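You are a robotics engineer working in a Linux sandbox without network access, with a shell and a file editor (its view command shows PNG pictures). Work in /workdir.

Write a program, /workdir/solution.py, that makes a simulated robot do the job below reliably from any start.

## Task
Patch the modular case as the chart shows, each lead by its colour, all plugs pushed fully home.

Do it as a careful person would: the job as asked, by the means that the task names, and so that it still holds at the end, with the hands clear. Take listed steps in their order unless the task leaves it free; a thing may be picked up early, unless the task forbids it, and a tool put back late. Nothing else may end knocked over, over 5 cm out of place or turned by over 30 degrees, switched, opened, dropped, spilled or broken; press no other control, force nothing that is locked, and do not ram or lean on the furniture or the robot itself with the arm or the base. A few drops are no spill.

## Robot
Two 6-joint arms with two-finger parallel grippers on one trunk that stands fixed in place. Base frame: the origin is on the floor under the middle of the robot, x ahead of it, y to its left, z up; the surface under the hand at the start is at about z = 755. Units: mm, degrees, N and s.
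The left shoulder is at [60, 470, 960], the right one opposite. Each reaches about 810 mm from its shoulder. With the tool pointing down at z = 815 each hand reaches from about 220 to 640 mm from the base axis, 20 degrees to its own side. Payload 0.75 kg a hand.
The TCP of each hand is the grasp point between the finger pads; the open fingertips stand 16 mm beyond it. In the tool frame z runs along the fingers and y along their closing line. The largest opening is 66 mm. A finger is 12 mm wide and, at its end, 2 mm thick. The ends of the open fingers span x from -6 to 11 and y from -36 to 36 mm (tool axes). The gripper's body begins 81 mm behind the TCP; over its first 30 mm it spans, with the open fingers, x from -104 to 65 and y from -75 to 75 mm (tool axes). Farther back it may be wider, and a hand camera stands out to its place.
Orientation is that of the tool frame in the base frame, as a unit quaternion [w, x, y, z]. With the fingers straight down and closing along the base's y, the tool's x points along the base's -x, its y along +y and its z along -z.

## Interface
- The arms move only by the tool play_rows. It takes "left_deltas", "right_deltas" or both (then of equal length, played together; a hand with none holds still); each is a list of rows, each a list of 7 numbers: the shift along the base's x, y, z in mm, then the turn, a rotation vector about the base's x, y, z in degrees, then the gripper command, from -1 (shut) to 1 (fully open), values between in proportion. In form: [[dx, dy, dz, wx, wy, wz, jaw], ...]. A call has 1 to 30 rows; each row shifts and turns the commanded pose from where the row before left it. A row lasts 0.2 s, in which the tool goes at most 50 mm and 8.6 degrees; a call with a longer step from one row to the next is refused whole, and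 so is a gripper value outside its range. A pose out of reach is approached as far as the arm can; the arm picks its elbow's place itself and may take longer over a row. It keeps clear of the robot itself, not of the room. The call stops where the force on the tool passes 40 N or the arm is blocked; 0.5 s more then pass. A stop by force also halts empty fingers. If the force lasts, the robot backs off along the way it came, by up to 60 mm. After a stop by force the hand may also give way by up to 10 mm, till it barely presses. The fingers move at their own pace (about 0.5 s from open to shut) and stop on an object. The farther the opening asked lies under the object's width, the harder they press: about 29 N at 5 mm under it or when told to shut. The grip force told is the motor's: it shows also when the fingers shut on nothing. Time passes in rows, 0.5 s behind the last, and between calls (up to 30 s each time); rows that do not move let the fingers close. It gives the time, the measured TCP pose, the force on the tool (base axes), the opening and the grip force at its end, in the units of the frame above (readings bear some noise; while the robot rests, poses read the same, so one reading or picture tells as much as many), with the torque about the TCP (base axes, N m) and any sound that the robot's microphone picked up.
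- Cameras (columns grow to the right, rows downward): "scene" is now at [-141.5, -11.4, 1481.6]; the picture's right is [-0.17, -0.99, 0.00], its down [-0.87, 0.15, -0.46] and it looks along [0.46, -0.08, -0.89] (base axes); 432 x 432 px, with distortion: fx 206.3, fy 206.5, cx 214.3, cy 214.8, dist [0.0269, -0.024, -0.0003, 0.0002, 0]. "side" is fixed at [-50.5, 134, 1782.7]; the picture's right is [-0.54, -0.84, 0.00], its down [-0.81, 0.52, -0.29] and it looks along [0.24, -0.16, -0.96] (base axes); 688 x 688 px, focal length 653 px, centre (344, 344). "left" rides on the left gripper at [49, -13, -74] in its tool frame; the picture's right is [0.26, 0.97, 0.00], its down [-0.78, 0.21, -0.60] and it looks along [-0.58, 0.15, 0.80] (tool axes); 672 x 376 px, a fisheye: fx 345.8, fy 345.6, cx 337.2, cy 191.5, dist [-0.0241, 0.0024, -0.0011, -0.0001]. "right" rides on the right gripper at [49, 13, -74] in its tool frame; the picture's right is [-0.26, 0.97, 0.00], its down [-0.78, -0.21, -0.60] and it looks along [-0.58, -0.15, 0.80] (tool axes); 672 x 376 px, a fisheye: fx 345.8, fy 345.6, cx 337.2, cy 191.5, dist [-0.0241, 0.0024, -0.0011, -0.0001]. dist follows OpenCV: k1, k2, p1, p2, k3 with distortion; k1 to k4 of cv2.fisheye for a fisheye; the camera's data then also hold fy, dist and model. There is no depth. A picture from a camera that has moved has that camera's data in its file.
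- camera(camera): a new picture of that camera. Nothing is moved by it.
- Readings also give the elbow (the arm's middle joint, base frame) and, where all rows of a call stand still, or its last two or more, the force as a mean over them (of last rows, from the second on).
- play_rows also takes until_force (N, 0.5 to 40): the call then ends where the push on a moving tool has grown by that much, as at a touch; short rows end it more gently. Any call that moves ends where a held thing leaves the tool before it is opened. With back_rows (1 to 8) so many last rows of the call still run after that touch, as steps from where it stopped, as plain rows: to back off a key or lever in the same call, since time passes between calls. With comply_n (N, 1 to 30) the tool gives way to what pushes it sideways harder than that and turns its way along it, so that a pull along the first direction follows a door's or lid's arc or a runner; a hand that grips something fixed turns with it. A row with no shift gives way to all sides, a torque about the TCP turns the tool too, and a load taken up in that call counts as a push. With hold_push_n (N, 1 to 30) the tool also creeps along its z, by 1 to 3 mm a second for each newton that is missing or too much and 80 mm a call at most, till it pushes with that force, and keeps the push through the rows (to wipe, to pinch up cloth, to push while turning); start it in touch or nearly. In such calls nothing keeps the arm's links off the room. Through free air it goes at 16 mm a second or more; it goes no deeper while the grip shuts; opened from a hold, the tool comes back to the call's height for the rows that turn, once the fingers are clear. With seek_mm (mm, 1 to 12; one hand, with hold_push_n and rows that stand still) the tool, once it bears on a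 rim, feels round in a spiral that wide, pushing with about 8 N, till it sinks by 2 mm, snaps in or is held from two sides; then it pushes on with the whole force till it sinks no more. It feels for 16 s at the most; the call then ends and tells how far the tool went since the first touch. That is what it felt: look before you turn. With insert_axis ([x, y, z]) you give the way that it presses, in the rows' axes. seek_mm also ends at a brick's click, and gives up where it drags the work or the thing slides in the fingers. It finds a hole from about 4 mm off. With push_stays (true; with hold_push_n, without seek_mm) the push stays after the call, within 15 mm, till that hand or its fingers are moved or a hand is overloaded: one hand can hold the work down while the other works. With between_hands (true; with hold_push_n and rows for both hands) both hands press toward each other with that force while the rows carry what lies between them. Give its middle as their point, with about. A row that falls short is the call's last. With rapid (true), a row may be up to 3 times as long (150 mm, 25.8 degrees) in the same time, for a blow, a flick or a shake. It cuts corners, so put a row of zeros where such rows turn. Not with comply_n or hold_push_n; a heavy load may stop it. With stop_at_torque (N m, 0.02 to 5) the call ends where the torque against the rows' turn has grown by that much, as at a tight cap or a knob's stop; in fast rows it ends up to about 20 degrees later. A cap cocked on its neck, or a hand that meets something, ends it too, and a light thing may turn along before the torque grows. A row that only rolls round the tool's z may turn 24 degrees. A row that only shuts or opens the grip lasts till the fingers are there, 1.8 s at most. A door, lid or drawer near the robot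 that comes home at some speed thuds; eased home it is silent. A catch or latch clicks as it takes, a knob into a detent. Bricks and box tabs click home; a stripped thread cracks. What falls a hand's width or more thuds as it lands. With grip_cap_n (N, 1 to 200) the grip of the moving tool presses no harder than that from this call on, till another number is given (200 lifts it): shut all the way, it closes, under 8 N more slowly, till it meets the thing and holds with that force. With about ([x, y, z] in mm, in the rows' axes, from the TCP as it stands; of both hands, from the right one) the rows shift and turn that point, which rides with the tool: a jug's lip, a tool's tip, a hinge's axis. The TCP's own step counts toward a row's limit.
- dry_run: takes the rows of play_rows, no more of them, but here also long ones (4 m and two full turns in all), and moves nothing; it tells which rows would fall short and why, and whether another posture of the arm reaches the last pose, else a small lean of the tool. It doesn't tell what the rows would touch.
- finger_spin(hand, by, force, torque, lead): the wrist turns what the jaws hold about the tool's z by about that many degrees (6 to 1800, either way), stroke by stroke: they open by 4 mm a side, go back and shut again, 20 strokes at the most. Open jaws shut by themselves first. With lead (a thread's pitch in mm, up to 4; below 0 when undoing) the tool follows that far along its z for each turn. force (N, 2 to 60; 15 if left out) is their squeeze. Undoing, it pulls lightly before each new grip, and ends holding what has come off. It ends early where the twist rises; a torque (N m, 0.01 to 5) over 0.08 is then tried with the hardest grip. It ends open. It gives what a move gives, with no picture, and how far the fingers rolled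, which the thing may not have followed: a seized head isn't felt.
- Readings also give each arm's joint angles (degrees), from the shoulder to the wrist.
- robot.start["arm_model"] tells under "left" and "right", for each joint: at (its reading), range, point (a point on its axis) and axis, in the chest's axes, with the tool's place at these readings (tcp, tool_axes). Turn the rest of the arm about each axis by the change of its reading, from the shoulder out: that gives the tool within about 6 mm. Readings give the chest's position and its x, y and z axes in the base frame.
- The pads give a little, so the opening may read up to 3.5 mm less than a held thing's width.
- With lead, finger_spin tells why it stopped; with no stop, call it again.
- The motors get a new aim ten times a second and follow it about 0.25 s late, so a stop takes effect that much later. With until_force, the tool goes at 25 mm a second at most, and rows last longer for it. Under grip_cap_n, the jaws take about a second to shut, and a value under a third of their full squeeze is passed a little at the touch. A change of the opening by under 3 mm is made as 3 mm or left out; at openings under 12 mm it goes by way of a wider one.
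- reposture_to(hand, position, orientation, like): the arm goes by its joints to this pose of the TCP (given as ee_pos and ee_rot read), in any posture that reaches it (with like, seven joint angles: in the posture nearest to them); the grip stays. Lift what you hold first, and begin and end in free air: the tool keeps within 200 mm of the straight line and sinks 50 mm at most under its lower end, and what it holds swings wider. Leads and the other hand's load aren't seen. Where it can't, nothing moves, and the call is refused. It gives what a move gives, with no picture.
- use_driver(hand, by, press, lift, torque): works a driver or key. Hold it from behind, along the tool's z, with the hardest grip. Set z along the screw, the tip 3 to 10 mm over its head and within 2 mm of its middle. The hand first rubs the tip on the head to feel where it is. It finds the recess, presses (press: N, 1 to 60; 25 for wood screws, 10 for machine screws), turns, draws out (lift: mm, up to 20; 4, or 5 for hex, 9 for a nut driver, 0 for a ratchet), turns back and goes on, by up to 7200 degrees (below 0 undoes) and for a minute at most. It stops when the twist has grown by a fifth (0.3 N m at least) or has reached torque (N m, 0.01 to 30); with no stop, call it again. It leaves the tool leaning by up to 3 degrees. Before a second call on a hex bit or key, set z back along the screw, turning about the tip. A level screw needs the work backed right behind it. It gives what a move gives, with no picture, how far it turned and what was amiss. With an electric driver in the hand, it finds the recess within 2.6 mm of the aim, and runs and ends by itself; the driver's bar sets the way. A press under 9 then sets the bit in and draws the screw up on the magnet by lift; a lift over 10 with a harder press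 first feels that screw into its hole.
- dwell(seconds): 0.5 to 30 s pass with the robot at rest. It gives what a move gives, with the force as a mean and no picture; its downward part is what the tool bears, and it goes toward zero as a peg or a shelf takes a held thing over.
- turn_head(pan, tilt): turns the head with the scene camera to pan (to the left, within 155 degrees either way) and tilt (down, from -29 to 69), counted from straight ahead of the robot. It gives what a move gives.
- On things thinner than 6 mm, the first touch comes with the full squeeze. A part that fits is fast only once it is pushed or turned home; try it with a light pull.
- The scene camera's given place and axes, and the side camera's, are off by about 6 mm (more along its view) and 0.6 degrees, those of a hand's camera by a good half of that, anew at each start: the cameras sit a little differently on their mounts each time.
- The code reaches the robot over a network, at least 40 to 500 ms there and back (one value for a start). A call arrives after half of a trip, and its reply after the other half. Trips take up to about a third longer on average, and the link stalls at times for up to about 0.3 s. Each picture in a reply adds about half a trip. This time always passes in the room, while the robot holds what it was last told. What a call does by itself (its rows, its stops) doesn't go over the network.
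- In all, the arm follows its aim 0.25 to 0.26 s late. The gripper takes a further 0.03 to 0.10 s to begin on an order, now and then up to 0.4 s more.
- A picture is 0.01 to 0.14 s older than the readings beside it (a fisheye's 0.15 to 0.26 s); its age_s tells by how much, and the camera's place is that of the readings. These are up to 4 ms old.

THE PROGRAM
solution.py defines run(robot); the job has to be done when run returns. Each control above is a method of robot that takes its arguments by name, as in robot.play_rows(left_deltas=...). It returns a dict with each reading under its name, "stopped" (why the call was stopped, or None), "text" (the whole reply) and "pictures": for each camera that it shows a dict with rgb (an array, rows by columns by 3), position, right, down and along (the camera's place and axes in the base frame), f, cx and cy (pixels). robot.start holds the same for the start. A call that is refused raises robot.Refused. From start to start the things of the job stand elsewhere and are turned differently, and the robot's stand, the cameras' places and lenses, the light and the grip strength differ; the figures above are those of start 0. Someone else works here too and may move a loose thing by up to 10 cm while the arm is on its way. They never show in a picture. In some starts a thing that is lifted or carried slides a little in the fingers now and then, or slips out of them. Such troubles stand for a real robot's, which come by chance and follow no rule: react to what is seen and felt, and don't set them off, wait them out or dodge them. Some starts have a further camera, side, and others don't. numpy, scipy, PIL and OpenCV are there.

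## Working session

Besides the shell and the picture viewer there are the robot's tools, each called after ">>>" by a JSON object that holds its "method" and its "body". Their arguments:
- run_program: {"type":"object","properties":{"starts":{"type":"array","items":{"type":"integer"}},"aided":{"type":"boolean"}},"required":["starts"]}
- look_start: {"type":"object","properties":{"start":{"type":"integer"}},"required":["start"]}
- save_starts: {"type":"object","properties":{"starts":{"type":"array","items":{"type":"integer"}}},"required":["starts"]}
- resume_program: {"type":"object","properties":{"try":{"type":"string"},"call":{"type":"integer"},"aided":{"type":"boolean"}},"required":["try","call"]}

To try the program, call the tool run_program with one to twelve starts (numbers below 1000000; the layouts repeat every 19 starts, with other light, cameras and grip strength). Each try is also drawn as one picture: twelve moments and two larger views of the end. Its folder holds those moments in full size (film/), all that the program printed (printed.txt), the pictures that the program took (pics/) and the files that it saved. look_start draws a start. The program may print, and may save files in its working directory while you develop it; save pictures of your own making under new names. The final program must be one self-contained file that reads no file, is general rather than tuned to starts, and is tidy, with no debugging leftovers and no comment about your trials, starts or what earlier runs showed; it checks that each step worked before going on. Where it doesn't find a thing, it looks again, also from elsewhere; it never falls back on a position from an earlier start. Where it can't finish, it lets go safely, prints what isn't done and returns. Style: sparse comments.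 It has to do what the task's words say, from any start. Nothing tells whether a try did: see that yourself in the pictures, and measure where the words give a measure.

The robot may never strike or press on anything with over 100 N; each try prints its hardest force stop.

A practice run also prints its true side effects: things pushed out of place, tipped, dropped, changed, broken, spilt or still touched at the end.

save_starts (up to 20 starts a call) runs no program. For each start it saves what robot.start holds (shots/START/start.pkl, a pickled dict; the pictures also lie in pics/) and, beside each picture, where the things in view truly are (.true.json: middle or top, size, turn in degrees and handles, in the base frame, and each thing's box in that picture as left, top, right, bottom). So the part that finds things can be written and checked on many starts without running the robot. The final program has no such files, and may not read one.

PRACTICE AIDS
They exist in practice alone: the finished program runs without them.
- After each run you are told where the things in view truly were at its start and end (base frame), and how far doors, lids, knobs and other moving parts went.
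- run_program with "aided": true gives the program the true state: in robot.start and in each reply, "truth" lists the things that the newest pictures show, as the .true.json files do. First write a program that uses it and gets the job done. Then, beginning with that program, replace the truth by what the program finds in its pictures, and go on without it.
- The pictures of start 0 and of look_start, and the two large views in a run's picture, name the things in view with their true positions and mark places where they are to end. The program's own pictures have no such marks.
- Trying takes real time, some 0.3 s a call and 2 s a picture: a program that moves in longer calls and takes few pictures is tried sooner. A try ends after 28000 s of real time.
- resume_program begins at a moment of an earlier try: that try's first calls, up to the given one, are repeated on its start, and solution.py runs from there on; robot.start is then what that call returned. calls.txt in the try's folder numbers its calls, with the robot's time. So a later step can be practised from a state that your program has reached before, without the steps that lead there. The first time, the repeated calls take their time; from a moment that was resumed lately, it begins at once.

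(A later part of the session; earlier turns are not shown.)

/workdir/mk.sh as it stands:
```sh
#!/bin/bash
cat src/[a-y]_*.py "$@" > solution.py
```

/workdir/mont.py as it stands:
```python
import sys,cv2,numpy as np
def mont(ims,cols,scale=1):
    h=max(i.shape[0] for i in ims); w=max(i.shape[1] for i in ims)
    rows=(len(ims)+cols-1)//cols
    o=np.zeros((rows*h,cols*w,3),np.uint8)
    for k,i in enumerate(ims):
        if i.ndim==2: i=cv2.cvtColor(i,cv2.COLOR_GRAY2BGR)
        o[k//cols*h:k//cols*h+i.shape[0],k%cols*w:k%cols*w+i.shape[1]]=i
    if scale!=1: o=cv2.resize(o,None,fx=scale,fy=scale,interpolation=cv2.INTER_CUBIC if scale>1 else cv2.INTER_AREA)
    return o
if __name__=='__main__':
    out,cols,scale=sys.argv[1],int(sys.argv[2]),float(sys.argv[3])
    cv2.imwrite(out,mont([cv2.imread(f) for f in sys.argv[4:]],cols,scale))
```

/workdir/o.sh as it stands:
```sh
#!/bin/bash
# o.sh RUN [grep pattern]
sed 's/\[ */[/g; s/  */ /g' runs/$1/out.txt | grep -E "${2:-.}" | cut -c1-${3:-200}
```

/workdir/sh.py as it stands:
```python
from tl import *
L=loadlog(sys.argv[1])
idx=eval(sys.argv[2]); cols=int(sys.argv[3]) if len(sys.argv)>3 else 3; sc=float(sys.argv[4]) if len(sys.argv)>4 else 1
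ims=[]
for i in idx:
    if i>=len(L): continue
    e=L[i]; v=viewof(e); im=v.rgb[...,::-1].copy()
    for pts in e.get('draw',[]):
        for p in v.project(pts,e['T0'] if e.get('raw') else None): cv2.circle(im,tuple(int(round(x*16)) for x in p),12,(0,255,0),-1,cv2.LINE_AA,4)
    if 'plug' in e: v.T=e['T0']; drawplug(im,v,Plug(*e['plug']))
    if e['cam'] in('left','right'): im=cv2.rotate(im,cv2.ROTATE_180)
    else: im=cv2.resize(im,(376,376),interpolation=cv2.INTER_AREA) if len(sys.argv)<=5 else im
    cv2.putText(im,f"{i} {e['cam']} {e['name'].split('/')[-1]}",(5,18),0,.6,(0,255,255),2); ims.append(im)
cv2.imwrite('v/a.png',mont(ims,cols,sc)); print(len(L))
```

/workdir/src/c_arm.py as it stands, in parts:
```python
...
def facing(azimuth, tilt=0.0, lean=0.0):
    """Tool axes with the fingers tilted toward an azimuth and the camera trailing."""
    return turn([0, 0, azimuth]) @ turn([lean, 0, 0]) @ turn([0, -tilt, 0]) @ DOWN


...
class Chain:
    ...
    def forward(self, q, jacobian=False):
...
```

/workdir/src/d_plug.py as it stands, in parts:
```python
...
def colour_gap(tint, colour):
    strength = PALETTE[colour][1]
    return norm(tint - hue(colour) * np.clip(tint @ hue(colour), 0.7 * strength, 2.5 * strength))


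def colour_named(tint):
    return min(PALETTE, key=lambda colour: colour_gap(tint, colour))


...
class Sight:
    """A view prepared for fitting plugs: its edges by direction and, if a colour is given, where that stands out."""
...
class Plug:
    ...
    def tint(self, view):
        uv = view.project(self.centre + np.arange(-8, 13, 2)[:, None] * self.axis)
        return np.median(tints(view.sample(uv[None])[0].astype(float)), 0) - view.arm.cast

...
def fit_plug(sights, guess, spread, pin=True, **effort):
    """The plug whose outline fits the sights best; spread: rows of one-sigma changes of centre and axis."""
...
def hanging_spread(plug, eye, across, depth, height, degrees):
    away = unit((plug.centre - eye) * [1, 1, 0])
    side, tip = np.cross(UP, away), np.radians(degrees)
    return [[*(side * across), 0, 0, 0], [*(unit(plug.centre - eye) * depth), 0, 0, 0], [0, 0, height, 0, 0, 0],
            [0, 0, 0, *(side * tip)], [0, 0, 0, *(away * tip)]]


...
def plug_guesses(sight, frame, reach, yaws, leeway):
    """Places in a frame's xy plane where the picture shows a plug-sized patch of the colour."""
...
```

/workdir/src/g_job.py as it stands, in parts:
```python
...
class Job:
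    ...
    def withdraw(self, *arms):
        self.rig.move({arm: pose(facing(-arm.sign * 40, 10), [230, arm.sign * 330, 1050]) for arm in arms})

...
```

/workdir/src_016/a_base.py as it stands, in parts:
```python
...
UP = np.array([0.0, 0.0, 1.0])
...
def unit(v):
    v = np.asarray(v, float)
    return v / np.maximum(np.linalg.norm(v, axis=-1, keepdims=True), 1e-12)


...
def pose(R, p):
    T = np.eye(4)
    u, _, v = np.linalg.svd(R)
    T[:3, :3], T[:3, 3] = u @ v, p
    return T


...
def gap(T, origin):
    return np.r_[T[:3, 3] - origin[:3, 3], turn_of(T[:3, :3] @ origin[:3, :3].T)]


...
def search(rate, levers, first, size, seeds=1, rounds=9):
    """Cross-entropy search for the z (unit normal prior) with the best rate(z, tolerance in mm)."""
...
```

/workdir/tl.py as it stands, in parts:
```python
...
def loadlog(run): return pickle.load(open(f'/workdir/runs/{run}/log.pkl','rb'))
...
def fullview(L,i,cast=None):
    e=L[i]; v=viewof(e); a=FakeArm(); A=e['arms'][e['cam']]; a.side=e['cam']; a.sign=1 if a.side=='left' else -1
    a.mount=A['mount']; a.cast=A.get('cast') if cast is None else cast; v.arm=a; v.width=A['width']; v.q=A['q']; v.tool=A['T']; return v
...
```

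```bash
cd /workdir && for s in 0 3; do echo == $s; ./o.sh 020_start$s " lay |done|lead:|case|swept" 230 | sed 's/the robot stopped in row/stop/; s/: the force on the tool passed its limit at//; s/(the readings.*//; s/t=[0-9]* //' | awk '/swept/{sub(/.*swept/,""); printf "%s",$0; next}{print ""; printf "%s",$0}'; echo; done
```

```text
== 0

#184 p42 lay left 90 20.0 [-12.4 20.9 -5.7] [3.2 -4.7 3.7] [6.9 -16.6 -3.4] [-0.3 2.1 -7. ]
#189 p42 done orange [('orange', [-56, -61, 88], 129)] [[-4, 1, 813], [-3, 1, 812]]
white lead: the pin did not go into its jack
#334 p71 lay left 90 20.0 [-9. 10.3 -3.5] [3.5 -2. 3.8]
white lead: stop 12 (left hand) 40 N 
#346 p72 case [-0.2 -0.4 -0.9 0. -0. 0. ]
#347 p72 done white [('white', [-21, 10, 85], 124), ('orange', [-59, -62, 85], 123)] [[-3, 1, 812], [-3, 1, 812]]
blue lead: the plug did not go home
#463 p93 case [0.4 -0.5 0.2 0.1 -0.1 0.1]
#494 p98 lay right 90 20.0 [-9.3 -6.9 -3. ] [2.2 0.8 5.1] [9.7 6.9 0. ] [1.3 0.4 -7.7]
#519 p100 done blue [('white', [-23, 9, 76], 102), ('blue', [-32, -114, 92], 140), ('orange', [6, -83, 43], 59)] [[-4, 1, 812], [-4, 1, 812]]
#648 p125 lay left 100 18.68790121465385 [-11.2 12.8 -4.1] [2.8 -3.2 4.8] [8.6 -12.1 -4.2] [-0.1 1.6 -7.6]
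#653 p125 done green [('white', [-29, 8, 69], 88), ('green', [-40, 32, 74], 96), ('blue', [-32, -114, 92], 139), ('orange', [5, -83, 39], 58)] [[-4, 1, 813], [-3, 1, 813]]
#765 p148 lay left 90 19.761425073521934 [-10.6 13.9 -4.8] [2.9 -2.3 4.5] [14.2 -13.8 -4.7] [-0.7 3.1 -5.7]
#770 p148 done purple [('white', [-38, 9, 63], 79), ('green', [-37, 27, 59], 82), ('blue', [7, -115, 61], 85), ('orange', [4, -83, 42], 59), ('purple', [30, 8, 54], 66)] []
#889 p173 lay right 50 16.0 [-8.1 -15.2 -4. ] [1.2 1.8 4.4] [17.2 15.9 -5.4]
red lead: stop 4 (right hand) 40 N 
== 3

#183 p41 lay right 100 19.0 [-10.9 -8.2 -2.4] [3.7 2.1 4.4] [8.2 9. -3.5] [-0.5 -1.6 -7.9]
#188 p41 done orange [('orange', [23, -62, 60], 68)] [[0, 1, 812], [0, 1, 813]]
white lead: the pin did not go into its jack
#293 p64 case [-0.3 -0.3 0.5 -0. -0.1 0.1]
#321 p69 lay left 90 20.0 [-12.1 9.6 -2.9] [4.4 -2. 3.9]
white lead: stop 12 (left hand) 40 N 
#333 p70 case [-0.9 -0.4 -0.2 0.1 -0.2 0. ]
#334 p70 done white [('white', [-19, 6, 76], 103), ('orange', [22, -63, 37], 63)] [[0, 0, 813], [0, 0, 812]]
blue lead: the pin did not go into its jack
#480 p98 lay right 90 20.0 [-11.4 -6.6 -2.8] [3. 1.6 5.4] [10.2 6.1 -3. ] [0.6 -0.6 -7.8]
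#485 p98 done blue [('white', [-20, 7, 77], 104), ('blue', [-33, -112, 93], 138), ('orange', [22, -63, 37], 63)] [[0, 0, 812], [0, 0, 812]]
#603 p121 lay left 90 20.0 [-12.5 11.4 -3.8] [2.7 -2.3 4.6] [9.5 -11.9 -3.4] [0. 2.5 -7.2]
#608 p121 done green [('white', [-25, 6, 71], 91), ('green', [-34, 31, 75], 101), ('blue', [-33, -112, 93], 138), ('orange', [22, -63, 36], 63)] [[0, 0, 813], [0, 0, 812]]
purple lead: the panel is not seen where it was
#706 p141 case [0.4 -0.2 1.2 -0.1 0. 0.2]
#752 p147 lay left 90 20.0 [-14. 14.7 -5.5] [4. -3. 4.] [12.4 -14.3 -3.4] [-1.4 3.5 -6.2]
purple lead: the plug did not go home
#802 p151 case [-0.4 -0.2 -0.5 0.1 -0.2 0.1]
purple lead: the plug is not in its jack
#819 p153 case [-0.3 -0.5 -0.3 0.1 -0.1 0.1]
purple lead: stop 8 (left hand) 40 N 
```

```bash
cd /workdir && for s in 7 8 12; do echo == $s; ./o.sh 020_start$s " lay |done|lead:|case|swept" 200 | sed 's/the robot stopped in row/stop/; s/: the force on the tool passed its limit at//; s/(the readings.*//; s/t=[0-9]* //' | awk '/swept/{next}{print}'; done;  python3 sh.py 020_start0 "[66,91,120,143,170,172]" 3 0.66
```

```text
== 7
#164 p40 lay right 90 20.0
orange lead: the panel is not seen where it was
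#185 p43 case [-7.1 1. 0.4 0.2 -0.1 8. ]
#242 p51 lay right 90 20.0
#247 p51 done orange [('orange', [-55, -43, 26], 57)] [[1, 2, 812]]
white lead: the fingers missed the plug
#300 p64 case [0.1 0.2 -0.7 -0.1 -0.1 -0.1]
white lead: the hanging plug was not seen at rest
#336 p77 case [0. 0.4 -0.6 -0.1 -0. -0.1]
white lead: the plug is not seen in the fingers
white lead: the plug is not seen in the fingers
white lead: the plug is not seen in the fingers
== 8
#196 p46 lay right 100 19.0
#201 p46 done orange [('orange', [-54, -68, 84], 121)] [[1, -1, 812], [3, -1, 812]]
white lead: the fingers missed the plug
#224 p50 case [-0.6 -0.2 0.1 -0. 0. 0.1]
white lead: the fingers missed the plug
#254 p55 case [-0.4 -0.1 0.1 0. -0. -0. ]
white lead: the fingers missed the plug
#285 p60 case [-0.5 -0.2 0. 0. 0. 0. ]
white lead: the fingers missed the plug
#315 p65 case [-0.3 0.1 -0. -0. 0.1 0.1]
white lead: the fingers missed the plug
== 12
#203 p45 lay left 90 20.0
#208 p45 done orange [('orange', [-54, -64, 85], 116)] [[1, -1, 812], [3, -1, 812]]
#345 p70 lay left 90 20.0
white lead: stop 12 (left hand) 40 N 
#357 p71 case [-1.4 -0.7 -0.5 0.1 -0.4 0.1]
#358 p71 done white [('white', [-15, 4, 79], 104), ('orange', [-59, -66, 81], 106)] [[3, -1, 812], [3, -2, 812]]
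blue lead: the plug did not go home
#518 p99 case [-1.1 -0.7 -0.2 0.1 -0.2 0.1]
#519 p99 lay right 90 20.0
blue lead: the plug did not go home
#567 p103 case [-0.5 -0.2 -0.5 -0. -0.1 -0.1]
#588 p105 done blue [('white', [-12, -8, 60], 71), ('blue', [43, -74, 60], 67), ('orange', [-36, -72, 45], 73)] [[1, -2, 812], [2, -1, 812]]
#730 p132 lay left 90 20.0
#735 p132 done green [('white', [-13, -7, 57], 68), ('green', [-32, 29, 77], 102), ('blue', [41, -73, 48], 64), ('orange', [-36, -72, 45], 73)] [[1, -2, 812], [4, -2, 812]]
#862 p156 lay left 90 20.0
#867 p156 done purple [('white', [-76, -23, 53], 63), ('green', [-90, 13, 60], 79), ('blue', [-1, -77, 40], 64), ('orange', [-78, -88, 46], 73), ('purple', [-45, -10, 86], 127)] []
red lead: the panel is not seen where it was
red lead: the panel is not seen where it was
red lead: the panel is not seen where it was
red lead: the panel is not seen where it was
red lead: the panel is not seen where it was
174
```

View /workdir/v/a.png

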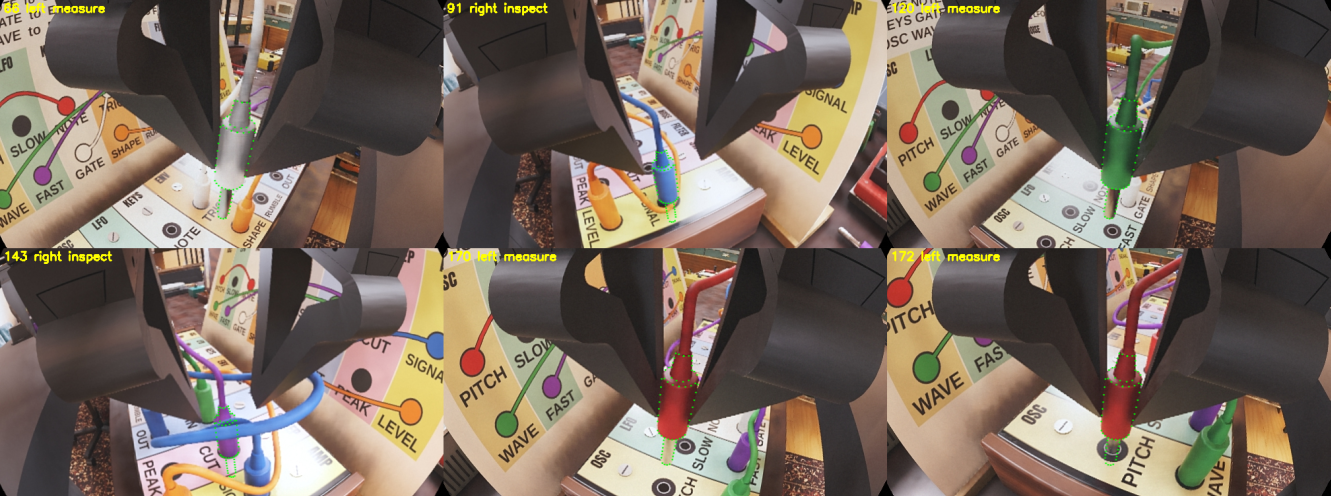

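```bash
cd /workdir && ./o.sh 020_start8 "." 200 | awk '/done orange/{f=1} f' | sed -n 2,12p; echo; ./o.sh 020_start7 "." 170 | awk '/done orange/{f=1} f' | grep -E "there|near|held|lead:|>>|state" | sed -n 1,24p
```

```text
#203 t=249 p47 state white [] []
 >>#205 ["right hand out of reach, approached as far as the arm can: row 3 (row 3: the arm would meet the robot's body; short by 10.0 mm and 0.0 degrees)"]
 >>#208 ["right hand out of reach, approached as far as the arm can: row 1 (row 1: the arm would meet the robot's body; short by 26.0 mm and 1.0 degrees)"]
#210 t=258 p49 lying [0.64 c=[237.4 -388.8 763.1] ax=[0.06, 1.0, 0.0]] | T z=762 err=[-2. 1.2 1.1] tilt 90.0/90 dir 1.7
 >>#211 ["right hand out of reach, approached as far as the arm can: row 1 (row 1: the arm would meet the robot's body; short by 12.0 mm and 1.0 degrees)"]
#211 t=259 p49 down 9 [-2.5 -0.5 66.8 0. 0.1 -1. ] [1.8 -0.6 7.4]
 >>#212 ["right hand out of reach, approached as far as the arm can: row 1 (row 1: the arm would meet the robot's body; short by 11.0 mm and 1.0 degrees)"]
#212 t=260 p49 down 4 [-2.5 -0.5 66.8 0. 0.1 -1. ] [1.5 -0.6 6.8]
 >>#213 ["right hand out of reach, approached as far as the arm can: row 1 (row 1: the arm would meet the robot's body; short by 11.0 mm and 1.0 degrees)"]
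#213 t=260 p49 down 1.5 [-2.5 -0.5 66.8 0. 0.1 -1. ] [0.5 -0.4 7.2]
 >>#214 ["right hand out of reach, approached as far as the arm can: row 1 (row 1: the arm would meet the robot's body; short by 11.0 mm and 1.0 degrees)"]

#249 t=375 p52 state white [] []
#264 t=395 p55 held r 0.60 n1 slant 64.4 c=[1.7 0.6 13.7] tip=[42.3 0.8 33.1] (own 0.60 alone 0.60 64.4 0.0) w=12.4 | T z=808 err=[0.2 -2.4 -1.2] tilt 88.9/90 dir 1.2
#264 t=395 p55 state white ['r'] []
#270 t=405 p56 held r 0.67 n1 slant 17.9 c=[2.8 0.4 12.2] tip=[16.6 0.3 55. ] (own 0.66 alone 0.67 17.9 0.0) w=12.6 | T z=834 err=[-0.1 -1.7 -0.7] tilt 17.8/18 dir 1.8
#285 t=432 p61 near [0.30 c=[164.9 30. 913.8] ax=[-0.4, 0.0, -0.92]] | T z=902 err=[32. 47. 2.7] tilt 23.3/3
#288 t=436 p62 near [0.25 c=[159.4 35.6 913.3] ax=[-0.48, -0.15, -0.87]] | T z=902 err=[25.6 51.1 2.6] tilt 30.1/3
#292 t=441 p63 there [0.19 c=[161.3 32.4 909.4] ax=[-0.39, -0.15, -0.91]] | T z=902 err=[28.3 47.9 -1.6] tilt 24.8/3 [1.9 -11.7 19. ] -1.0
white lead: the fingers missed the plug
#301 t=460 p64 state white ['r'] []
white lead: the hanging plug was not seen at rest
#337 t=511 p77 state white ['r'] []
#347 t=523 p80 near [0.50 c=[130.8 -17.5 923.9] ax=[-0.03, -0.06, -1.0]] | T z=914 err=[0.5 -0.1 -0.1] tilt 3.9/3
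#350 t=527 p81 near [0.64 c=[129.6 -17.3 923.5] ax=[-0.02, -0.06, -1.0]] | T z=914 err=[-0.6 0.2 -0.5] tilt 3.4/3
#355 t=533 p82 there [0.62 c=[128.1 -20.7 913.6] ax=[-0.02, -0.06, -1.0]] | T z=904 err=[-1.1 -0.4 -0.4] tilt 3.8/3 [6.9 -12.5 25.9] -1.0
#359 t=540 p83 held l 0.38 n1 slant 54.9 c=[-5.9 0.7 2. ] tip=[30.9 1.3 27.9] (own 0.38 alone 0.38 54.9 0.0) w=12.6 | T z=933 err=[-4.6 3.7 27. ] tilt 28.2/6 dir 28.6
#360 t=540 p84 held r 0.67 n2 slant 17.7 c=[3. 0.4 11.8] tip=[16.7 0.5 54.7] (own 0.67 alone 0.68 17.9 0.2) w=12.6 | T z=941 err=[-2.8 -2.5 -1. ] tilt 8.7/8
#360 t=540 p84 state white ['r', 'l'] []
#363 t=547 p85 held l 0.40 n1 slant 24.8 c=[4.8 -0. 25.9] tip=[23.7 1. 66.8] (own 0.40 alone 0.40 24.8 0.0) w=12.6 | T z=875 err=[-3.8 -2.4 -1.2] tilt 29.2/29 dir 5.1
#366 t=551 p86 held l 0.38 n2 slant 25.0 c=[4.7 0.1 26.1] tip=[23.7 1.5 66.9] (own 0.35 alone 0.36 23.1 2.9) w=12.6 | T z=873 err=[-3.9 -2. -1.5] tilt 0.3/4 dir 4.6
#369 t=555 p87 held l 0.35 n3 slant 25.1 c=[4.7 -0.2 26.2] tip=[23.8 0.5 67. ] (own 0.33 alone 0.44 28.0 2.1) w=12.6 | T z=846 err=[-4.1 -2.4 -1.3] tilt 1.0/4 dir 5.4
white lead: the plug is not seen in the fingers
#371 t=559 p87 state white ['r', 'l'] []
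#374 t=561 p88 held l 0.38 n3 slant 24.6 c=[4.8 0.2 25.9] tip=[23.5 2.1 66.8] (own 0.38 alone 0.40 37.5 26.9) w=12.6 | T z=913 err=[-3.2 -2.1 -1.4] tilt 0.4/3 dir 3.9
#377 t=565 p89 held l 0.36 n4 slant 24.9 c=[4.7 -0.3 26.1] tip=[23.7 0.1 66.9] (own 0.36 alone 0.40 36.5 30.4) w=12.6 | T z=876 err=[-4.1 -2.1 -1.7] tilt 1.9/3 dir 4.1
```

```bash
cd /workdir && for s in 0 3 7 8 12; do echo $s entered: $(./o.sh 020_start$s "entered" | sed 's/.*entered//' | tr -d '\n'); done; for s in 0 3 12; do echo $s panel: $(./o.sh 020_start$s " panel [0-9]" | awk '{printf "%s ", $5}'); done; echo; ./o.sh 020_start3 "." 170 | awk '/done green/{f=1} f' | awk '/insert left/{g=1} g' | grep -vE "lower|swept| panel " | sed -n 1,26p
```

```text
0 entered: [0.8 -0.5 -14.6] [0. 0.2 -11.7] [1.5 1.2 -1.4] [-0.4 -0.1 -11.9] [-0.4 0.7 -11.7] [0.1 -0.1 -13.4] [0.1 1. -11.7] [0.4 0.3 -11.7] [0.5 -0.6 -12.3] [0.3 1. -10.4] [0.6 0.4 -12.5] [-0.1 0.5 -13.7] [0.9 -0.1 -13.6]
3 entered: [0.1 0.4 -12.3] [0.2 -0.7 -14.4] [-0.1 0.2 -13. ] [2.1 -1.4 -1.3] [-0.4 0.4 -11.1] [1.9 1.4 -1.5] [0. 0.2 -11.3] [-0.1 1.1 -10.7] [-0.1 0.6 -12. ] [0.2 -0. -13. ] [-0.2 0.5 -12. ] [-0.1 0.1 -12. ]
7 entered: [0.6 0.3 -12.2] [0.3 0.4 -13.4] [0.2 -0.1 -11.5]
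8 entered: [0.4 -0.1 -13.7] [0.6 -0.1 -12.5]
12 entered: [-0.2 0.6 -11.1] [0.9 -0.3 -10.9] [0.6 1. -11.1] [0.1 0.3 -12.1] [0.4 0.3 -15.1] [-0. 0.8 -12.8] [-0.4 0.4 -12.1] [0.8 -0.7 -12.3] [-0.3 0.2 -13.7] [0.1 -0.1 -11.6]
0 panel: 13 12 11 16 15 15 15 23 25 16 14 10 16 15 10 11 13 12 11 15 15 19 16 11 15 14 15 8 0 9 10 13 14 17 8 7 13 13 13 11 13 11 15 10 0 7 12 9 10 10 20 9 7 7 8 7 11 0 0 10
3 panel: 18 15 13 16 12 11 7 16 17 15 11 0 9 19 17 18 14 14 12 18 17 9 8 17 10 8 14 10 8 10 8 7 16 7 8 10 19 12 11 12 12 0 7 0 7 0 9 10 13 20 18 10 7 8 11 18
12 panel: 16 11 11 15 18 23 19 18 21 20 16 14 10 11 10 17 17 16 17 17 16 11 10 12 12 11 7 11 10 10 9 13 8 8 10 10 8 9 9 9 9 15 13 12 20 14 13 11 9 16 14 11 14 21 22 0 0 0 0 0 0 0 0 0 0 0 0 0 0 0

#707 t=888 p141 insert left purple (0, 1) -90 19.0 True
#710 t=890 p142 held l 0.65 n2 slant 25.3 c=[5.3 0.3 16.8] tip=[24.5 0.6 57.5] (own 0.64 alone 0.65 25.6 0.3) w=12.6 
#713 t=894 p143 held l 0.62 n3 slant 25.6 c=[5.1 0.4 17. ] tip=[24.6 0.5 57.6] (own 0.57 alone 0.58 25.8 0.3) w=12.6 
#716 t=896 p144 held l 0.60 n4 slant 25.6 c=[5.1 0.3 17.1] tip=[24.6 0.5 57.6] (own 0.52 alone 0.52 25.8 0.1) w=12.6 
#724 t=904 p144 push 9 2 [-0.1 0.5 -9.7] [-3.3 2.8 3.8] 
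#725 t=905 p144 push 13 2 [-0.1 0.2 -11.8] [1.2 -1.3 9.4] 
#727 t=906 p145 held l 0.55 n4 slant 25.6 c=[5. 0.4 17.2] tip=[24.5 0.3 57.8] (own 0.47 alone 0.55 21.9 2.0) w=12.6 
#727 t=906 p145 entered [-0.1 0.1 -12. ]
#728 t=908 p145 push 15 5 [-0.1 0.2 -17.1] [2.9 -3.7 10.4] 
#729 t=909 p145 push 20 5 [0.2 -0.2 -19.2] [3.4 -2.1 14.5] 
#730 t=910 p145 push 22 5 [0.5 -0.3 -19.5] [3.6 -2.5 15.6] 
#731 t=911 p145 push 22 8 [0.6 -1. -20.5] [4.1 -2.4 20.7] 
#732 t=912 p145 push 24 11 [0.3 -1.1 -23.1] [2.9 -2.6 19.7] 
#733 t=913 p145 push 26 11 [0.1 -0.6 -24.9] [-0.7 1. 18.6] 
#734 t=915 p145 push 25 0 [0. -0.7 -24.9] [-3.7 4.6 2.9] 
#738 t=919 p146 standing [0.48 c=[337. 49.4 827.3] ax=[0.0, 0.0, -1.0]] [0.1 -0.2 -24.5]
#742 t=924 p146 neck 5.4 [-1.1 -1.4 2.4 -0.4 -0.2 -0.2]
#743 t=925 p146 push 22 8 [-0.7 -2. -19.2] [-4.5 3.7 15.8] 
#744 t=926 p146 push 22 11 [-0.4 -1.2 -20.7] [-3.9 3.3 17.6] 
 >>#745 ['heard: snap']
#745 t=927 p146 push 24 14 [-0.3 -0.7 -24.8] [-0.8 -1.8 21.4] heard: snap
#746 t=928 p146 push 25 0 [-0.1 -0.7 -24.8] [-3.9 3.7 4.1] heard: snap
#750 t=932 p147 standing [0.47 c=[337.2 49.5 820.8] ax=[-0.04, 0.03, -1.0]] [-1.6 0.9 -31.1]
#752 t=937 p147 state purple [] [(1, 6), (0, 1)]
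#752 t=937 p147 lay left 90 20.0
#757 t=951 p147 state purple [] [(1, 6), (0, 1)]
```

```bash
cd /workdir && cat > e18.py <<'E'
import re
def lowest(j,arm,R,xy,top=1000,bottom=740):
    A=pose(R,[*xy,top]); B=pose(R,[*xy,bottom]); now=arm.chain.forward(arm.aim)
    rows=[np.r_[gap(A,now),-0.2].tolist(),np.r_[gap(B,A),-0.2].tolist()]
    t=j.rig.robot._r.dry_run(**{arm.side+'_deltas':rows})['text']
    return t
def low(j,arm,R,xy):
    t=lowest(j,arm,R,xy)
    m=re.search(r'row 2: ([^;]*); short by ([\d.]+)',t)
    if 'row 1:' in t: return '  x '
    return ' ok ' if not m else f"{740+float(m[2]):.0f}"+('b' if 'body' in m[1] else 'j')
def main(j):
    a=j.rig.right; j.withdraw(*j.arms)
    print(lowest(j,a,facing(-90,-25),(237,-389)))
    print(lowest(j,a,facing(0,0),(337,-289)))
    for az,tilt in ((-90,-25),(-90,-10),(-90,10),(-90,25),(90,25),(90,0),(90,-25),(0,0),(0,25),(0,-25)):
        for y in (-450,-389,-300,-200):
            print('R',az,tilt,y,*[low(j,a,facing(az,tilt),(x,y)) for x in (100,140,180,200,220,240,260,280)])
    for az in (20,40,55,70,90,110):
        print('I',az,*[low(j,a,facing(az,25),(x,-130)) for x in (100,140,180,200,220,240,260,280,300)])
E
./mk.sh dev.py e18.py
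```

```text
(no output)
```

>>> {"method": "run_program", "body": {"starts": [8]}}

```text
start 8: the program ran to its end; ended at 19 s after 377 calls; force stops 0; side effects: none; picture: runs/021_start8/film.png
truly, at the start (base frame, mm): red modular lead middle [237.0, 187.0, 758.0]; red modular plug middle [216.0, 81.0, 762.0], turned 52.0 degrees; red modular plug middle [252.0, 80.0, 762.0], turned 170.0 degrees; white modular lead middle [213.0, -485.0, 758.0]; white modular plug middle [204.0, -377.0, 762.0], turned 151.0 degrees; white modular plug middle [240.0, -380.0, 762.0], turned 22.0 degrees; green modular lead middle [294.0, 225.0, 758.0]; green modular plug middle [295.0, 117.0, 762.0], turned 22.0 degrees; green modular plug middle [330.0, 123.0, 762.0], turned 176.0 degrees; blue modular lead middle [311.0, -498.0, 758.0]; blue modular plug middle [286.0, -393.0, 762.0], turned 165.0 degrees; blue modular plug middle [322.0, -391.0, 762.0], turned 24.0 degrees; orange modular lead middle [384.0, 215.0, 758.0]; orange modular plug middle [366.0, 109.0, 762.0], turned 12.0 degrees; orange modular plug middle [402.0, 108.0, 762.0], turned 173.0 degrees; purple modular lead middle [384.0, -517.0, 758.0]
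truly, at the end (base frame, mm): red modular lead middle [237.0, 187.0, 758.0]; red modular plug middle [216.0, 81.0, 762.0], turned 52.0 degrees; red modular plug middle [252.0, 80.0, 762.0], turned 170.0 degrees; white modular lead middle [213.0, -485.0, 758.0]; white modular plug middle [204.0, -377.0, 762.0], turned 151.0 degrees; white modular plug middle [240.0, -380.0, 762.0], turned 22.0 degrees; green modular lead middle [294.0, 225.0, 758.0]; green modular plug middle [295.0, 117.0, 762.0], turned 22.0 degrees; green modular plug middle [330.0, 123.0, 762.0], turned 176.0 degrees; blue modular lead middle [311.0, -498.0, 758.0]; blue modular plug middle [286.0, -393.0, 762.0], turned 165.0 degrees; blue modular plug middle [322.0, -391.0, 762.0], turned 24.0 degrees; orange modular lead middle [384.0, 215.0, 758.0]; orange modular plug middle [366.0, 109.0, 762.0], turned 12.0 degrees; orange modular plug middle [402.0, 108.0, 762.0], turned 173.0 degrees; purple modular lead middle [384.0, -517.0, 758.0]
ok sim 2.6 wall 49
```

```bash
cd /workdir && cut -c1-400 runs/021_start8/out.txt
```

```text
right hand would fall short: row 2 (row 2: the arm would meet the robot's body; short by 83.0 mm and 0.0 degrees; no clear posture reaches the last pose from here; it does with the tool turned by [0.0, 14.0, 6.0] degrees about the base axes)
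every row is in reach
R -90 -25 -450   x  991b 924b 898b 869b 827b  ok   ok 
R -90 -25 -389 989b 944b 897b 882b 857b 818b  ok   ok 
R -90 -25 -300 908b 881b 853b 853b 838b 776b  ok   ok 
R -90 -25 -200 853b 853b 853b 853b 838b 776b  ok   ok 
R -90 -10 -450   x  968b 924b 898b 857b 812b  ok   ok 
R -90 -10 -389 938b 915b 890b 874b 841b 790b  ok   ok 
R -90 -10 -300 866b 853b 853b 853b 835b 766b  ok   ok 
R -90 -10 -200 853b 853b 853b 853b 835b 766b  ok   ok 
R -90 10 -450 995b 965b 925b 900b 853b 807b  ok   ok 
R -90 10 -389 931b 919b 888b 857b 836b 766b  ok   ok 
R -90 10 -300 855b 855b 855b 855b 836b 766b  ok   ok 
R -90 10 -200 855b 855b 855b 855b 836b 766b  ok   ok 
R -90 25 -450   x  976b 927b 900b 853b 807b  ok   ok 
R -90 25 -389 931b 920b 894b 855b 839b 776b  ok   ok 
R -90 25 -300 855b 855b 855b 855b 839b 776b  ok   ok 
R -90 25 -200 855b 855b 855b 855b 839b 776b  ok   ok 
R 90 25 -450   x  997b 929b 898b 867b 829b  ok   ok 
R 90 25 -389 994b 949b 901b 883b 858b 818b  ok   ok 
R 90 25 -300 865b 857b 857b 857b 840b 777b  ok   ok 
R 90 25 -200 857b 857b 857b 857b 840b 777b  ok   ok 
R 90 0 -450   x  972b 927b 896b 849b 809b  ok   ok 
R 90 0 -389 937b 927b 899b 863b 833b 764b  ok   ok 
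R 90 0 -300 853b 853b 853b 853b 833b 764b  ok   ok 
R 90 0 -200 853b 853b 853b 853b 833b 764b  ok   ok 
R 90 -25 -450   x  984b 925b 900b 856b 802b  ok   ok 
R 90 -25 -389 941b 927b 905b 852b 839b 775b  ok   ok 
R 90 -25 -300 853b 853b 852b 852b 839b 775b  ok   ok 
R 90 -25 -200 853b 853b 852b 852b 839b 775b  ok   ok 
R 0 0 -450 997b 940b 882b 841b 816b 758b  ok   ok 
R 0 0 -389 965b 934b 863b 795b 767b 758b  ok   ok 
R 0 0 -300 854b 854b 854b 795b 767b 758b  ok   ok 
R 0 0 -200 854b 854b 854b 795b 767b 758b  ok   ok 
R 0 25 -450   x    x  913b 902b 875b 861b 825j 821j
R 0 25 -389 996b 963b 894b 867b 815b 798b 795b 750j
R 0 25 -300 857b 857b 852b 823b 806b 798b 795b  ok 
R 0 25 -200 857b 857b 852b 823b 807b 798b 795b  ok 
R 0 -25 -450 990b 937b 897b 747b  ok   ok   ok   ok 
R 0 -25 -389 965b 930b 882b 747b  ok   ok   ok   ok 
R 0 -25 -300 854b 854b 854b 747b  ok   ok   ok   ok 
R 0 -25 -200 854b 854b 854b 747b  ok   ok   ok   ok 
I 20 857b 857b 857b 842b 819b 803b 794b  ok   ok 
I 40 857b 857b 857b 856b 832b 811b 785b  ok   ok 
I 55 857b 857b 857b 857b 838b 814b 778b 748j  ok 
I 70 857b 857b 857b 857b 840b 814b 778b  ok   ok 
I 90 857b 857b 857b 857b 842b 777b  ok   ok   ok 
I 110 854b 854b 854b 854b 832b 761b  ok   ok   ok 
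ok
```

```bash
cd /workdir && ./o.sh 020_start7 "hanging" 150 | awk 'NR>3' | sed 's/t=[0-9]* //; s/ax=[^|]*//' | cut -c1-130 | sed -n '1,9p;16,20p'; python3 sh.py 020_start7 "[59,60,61,66,70,79]" 3 0.66
```

```text
#95 p26 hanging [0.55 c=[150.5 9.7 906.8] | T z=898 err=[-2.7 -3.3 -1.2] tilt 6.0/3 [11.2 15.4 13.1]
#276 p57 hanging [0.43 c=[171.4 28.4 914.2] | T z=902 err=[40.2 57.3 3.1] tilt 24.7/6 [54.4 24.1 17.2]
#278 p58 hanging [0.43 c=[172.1 26.5 913.7] | T z=902 err=[35.7 41.3 2.7] tilt 25.9/2 [55.1 22.2 16.6]
#280 p59 hanging [0.43 c=[171.8 28.3 913.9] | T z=902 err=[40.6 45.2 2.9] tilt 25.3/3 [54.9 24. 16.9]
#282 p60 hanging [0.43 c=[171.5 28.1 914.1] | T z=902 err=[38.3 45. 3. ] tilt 25.3/3 [54.6 23.8 17.1]
#306 p65 hanging [0.40 c=[171.7 27.2 914.2] | T z=914 err=[37.8 45.3 -9.1] tilt 22.7/3 [54.2 23.9 5.6]
#308 p66 hanging [0.37 c=[160.6 8.6 922.2] | T z=914 err=[28.5 24.9 -1.4] tilt 15.9/3 [43.2 5.4 13.7]
#310 p67 hanging [0.40 c=[172.1 25.9 913.8] | T z=914 err=[38.2 44.1 -9.4] tilt 23.3/3 [54.7 22.6 5.3]
#312 p68 hanging [0.40 c=[171.6 27.6 914.3] | T z=914 err=[37.8 46. -8.9] tilt 22.4/3 [54.2 24.4 5.7]
#326 p75 hanging [0.41 c=[171.7 26.4 914.3] | T z=914 err=[37.8 44.6 -8.9] tilt 22.5/3 [54.2 23.2 5.8]
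#328 p76 hanging [0.41 c=[171.6 27. 914.5] | T z=914 err=[37.7 45. -8.7] tilt 22.5/3 [54.1 23.7 6. ]
white lead: the hanging plug was not seen at rest
#342 p78 hanging [0.56 c=[128.5 -14.2 925.4] | T z=914 err=[-1.7 3.3 1.4] tilt 3.0/3 [11.3 -18. 26.3]
#344 p79 hanging [0.56 c=[128.5 -14.2 925.3] | T z=914 err=[-1.7 3.4 1.3] tilt 3.0/3 [11.3 -17.9 26.3]
92
```

View /workdir/v/a.png

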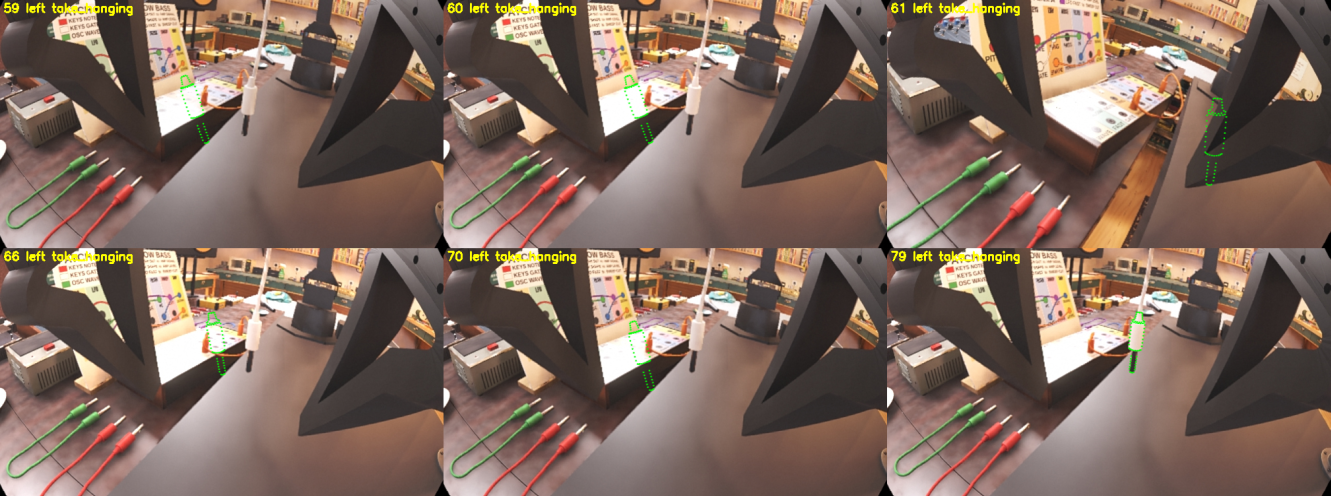

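```bash
cd /workdir && cat > t29.py <<'E'
from tl import *
L=loadlog('020_start7')
for i in (59,66):
    v=fullview(L,i); centre=np.array([117.,4,900])
    sight,toward=Sight(v,'white'),unit((v.eye-centre)*[1,1,0])
    frame=pose(np.array([UP,np.cross(toward,UP),toward]).T,centre)
    for g in plug_guesses(sight,frame,70,range(156,205,8),9):
        t=g.tint(v); p=fit_plug([sight],g,hanging_spread(g,v.eye,2,15,3,5),first=4000,size=150,seeds=3)
        print(i,g.centre,t,colour_named(t),round(colour_gap(t,'white')-colour_gap(t,colour_named(t)),2),round(p.score,2),p.centre)
E
python3 t29.py; for s in 0 3 8 12; do ./o.sh 020_start$s "hanging" 250 | awk '{k=$1; sub(/.*\] \[/,"["); print}' | awk 'NR%3==0' | tr '\n' ' ' | cut -c1-330; echo; done
```

```text
59 [136.87   8.11 885.83] [ 0.03 -0.06] white 0.0 0.24 [136.47  10.03 886.74]
59 [155.66  12.   918.57] [ 0.01 -0.08] white 0.0 0.37 [161.07   2.36 916.48]
59 [175.59  16.13 905.11] [-0.04 -0.09] white 0.0 0.43 [171.78  28.35 913.96]
59 [155.63  12.   855.5 ] [ 0.01 -0.08] white 0.0 0.19 [156.58  10.25 854.78]
59 [123.27   5.3  919.9 ] [0.07 0.01] white 0.0 0.57 [126.79 -10.32 915.25]
59 [ 95.86  -0.38 962.82] [-0.02 -0.08] white 0.0 0.42 [100.95 -65.03 945.03]
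66 [140.78   8.55 880.67] [ 0.03 -0.06] white 0.0 0.24 [135.72  17.1  890.14]
66 [157.32  11.71 854.23] [ 0.01 -0.07] white 0.0 0.19 [162.79   5.91 847.95]
66 [157.73  11.79 917.67] [-0.03 -0.1 ] white 0.0 0.37 [160.85   8.23 922.09]
66 [177.62  15.59 900.73] [-0.04 -0.1 ] white 0.0 0.38 [171.01  29.83 914.91]
66 [124.64   5.46 931.4 ] [ 0.06 -0.  ] white 0.0 0.56 [128.83 -14.12 925.38]
66 [ 98.6    0.48 961.66] [-0.04 -0.1 ] white 0.0 0.41 [101.07 -38.08 951.03]
#94 t=130 p25 hanging [0.61 c=[159.7 21.1 908.4] ax=[-0.04, 0.07, -1.0]] | T z=898 err=[1.3 4.8 0.5] tilt 4.5/2 [14.2 27. 16.6] #220 t=285 p49 hanging [0.60 c=[148.2 -6.6 909. ] ax=[-0.01, -0.06, -1.0]] | T z=898 err=[2.1 3.8 1. ] tilt 3.7/3 [1.9 -13. 14.8] #376 t=470 p78 hanging [0.66 c=[159. -11.7 900.2] ax=[-0.03, 0.01, -1.0]

#94 t=132 p25 hanging [0.67 c=[135.3 1.9 907.8] ax=[-0.02, 0.09, -1.0]] | T z=895 err=[-0.9 -6.3 2.9] tilt 5.0/3 [-8.7 8.2 16.9] #221 t=290 p49 hanging [0.58 c=[149.6 -6.2 907. ] ax=[-0.0, -0.05, -1.0]] | T z=895 err=[-0.4 3.3 2. ] tilt 3.0/3 dir 0.4 [3.8 -14. 15. ] #367 t=470 p78 hanging [0.60 c=[158.3 -13.2 902.7] ax=[-0.04, -

#96 t=129 p26 hanging [0.61 c=[121.9 -5.8 909.8] ax=[0.04, 0.04, -1.0]] | T z=896 err=[1.3 -18.4 3.9] tilt 3.5/2 [29.5 2.3 19.1] #102 t=134 p29 hanging [0.62 c=[106.8 12.4 907.2] ax=[-0.02, 0.13, -0.99]] | T z=894 err=[0.6 -9.3 3.3] tilt 7.6/5 [14.5 20.5 16.4] 

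#97 t=168 p26 hanging [0.54 c=[159.3 3. 913.7] ax=[-0.02, 0.04, -1.0]] | T z=899 err=[4.1 -13.6 4.7] tilt 2.4/5 [13.5 6.9 19.2] #237 t=382 p51 hanging [0.57 c=[151.9 -1.2 904.6] ax=[-0.01, -0.08, -1.0]] | T z=896 err=[-6.3 4. -1.3] tilt 4.6/3 dir 1.3 [4.8 -7.1 9.8] #387 t=616 p77 hanging [0.64 c=[128.6 -0.1 902.5] ax=[-0.01, -0.
```

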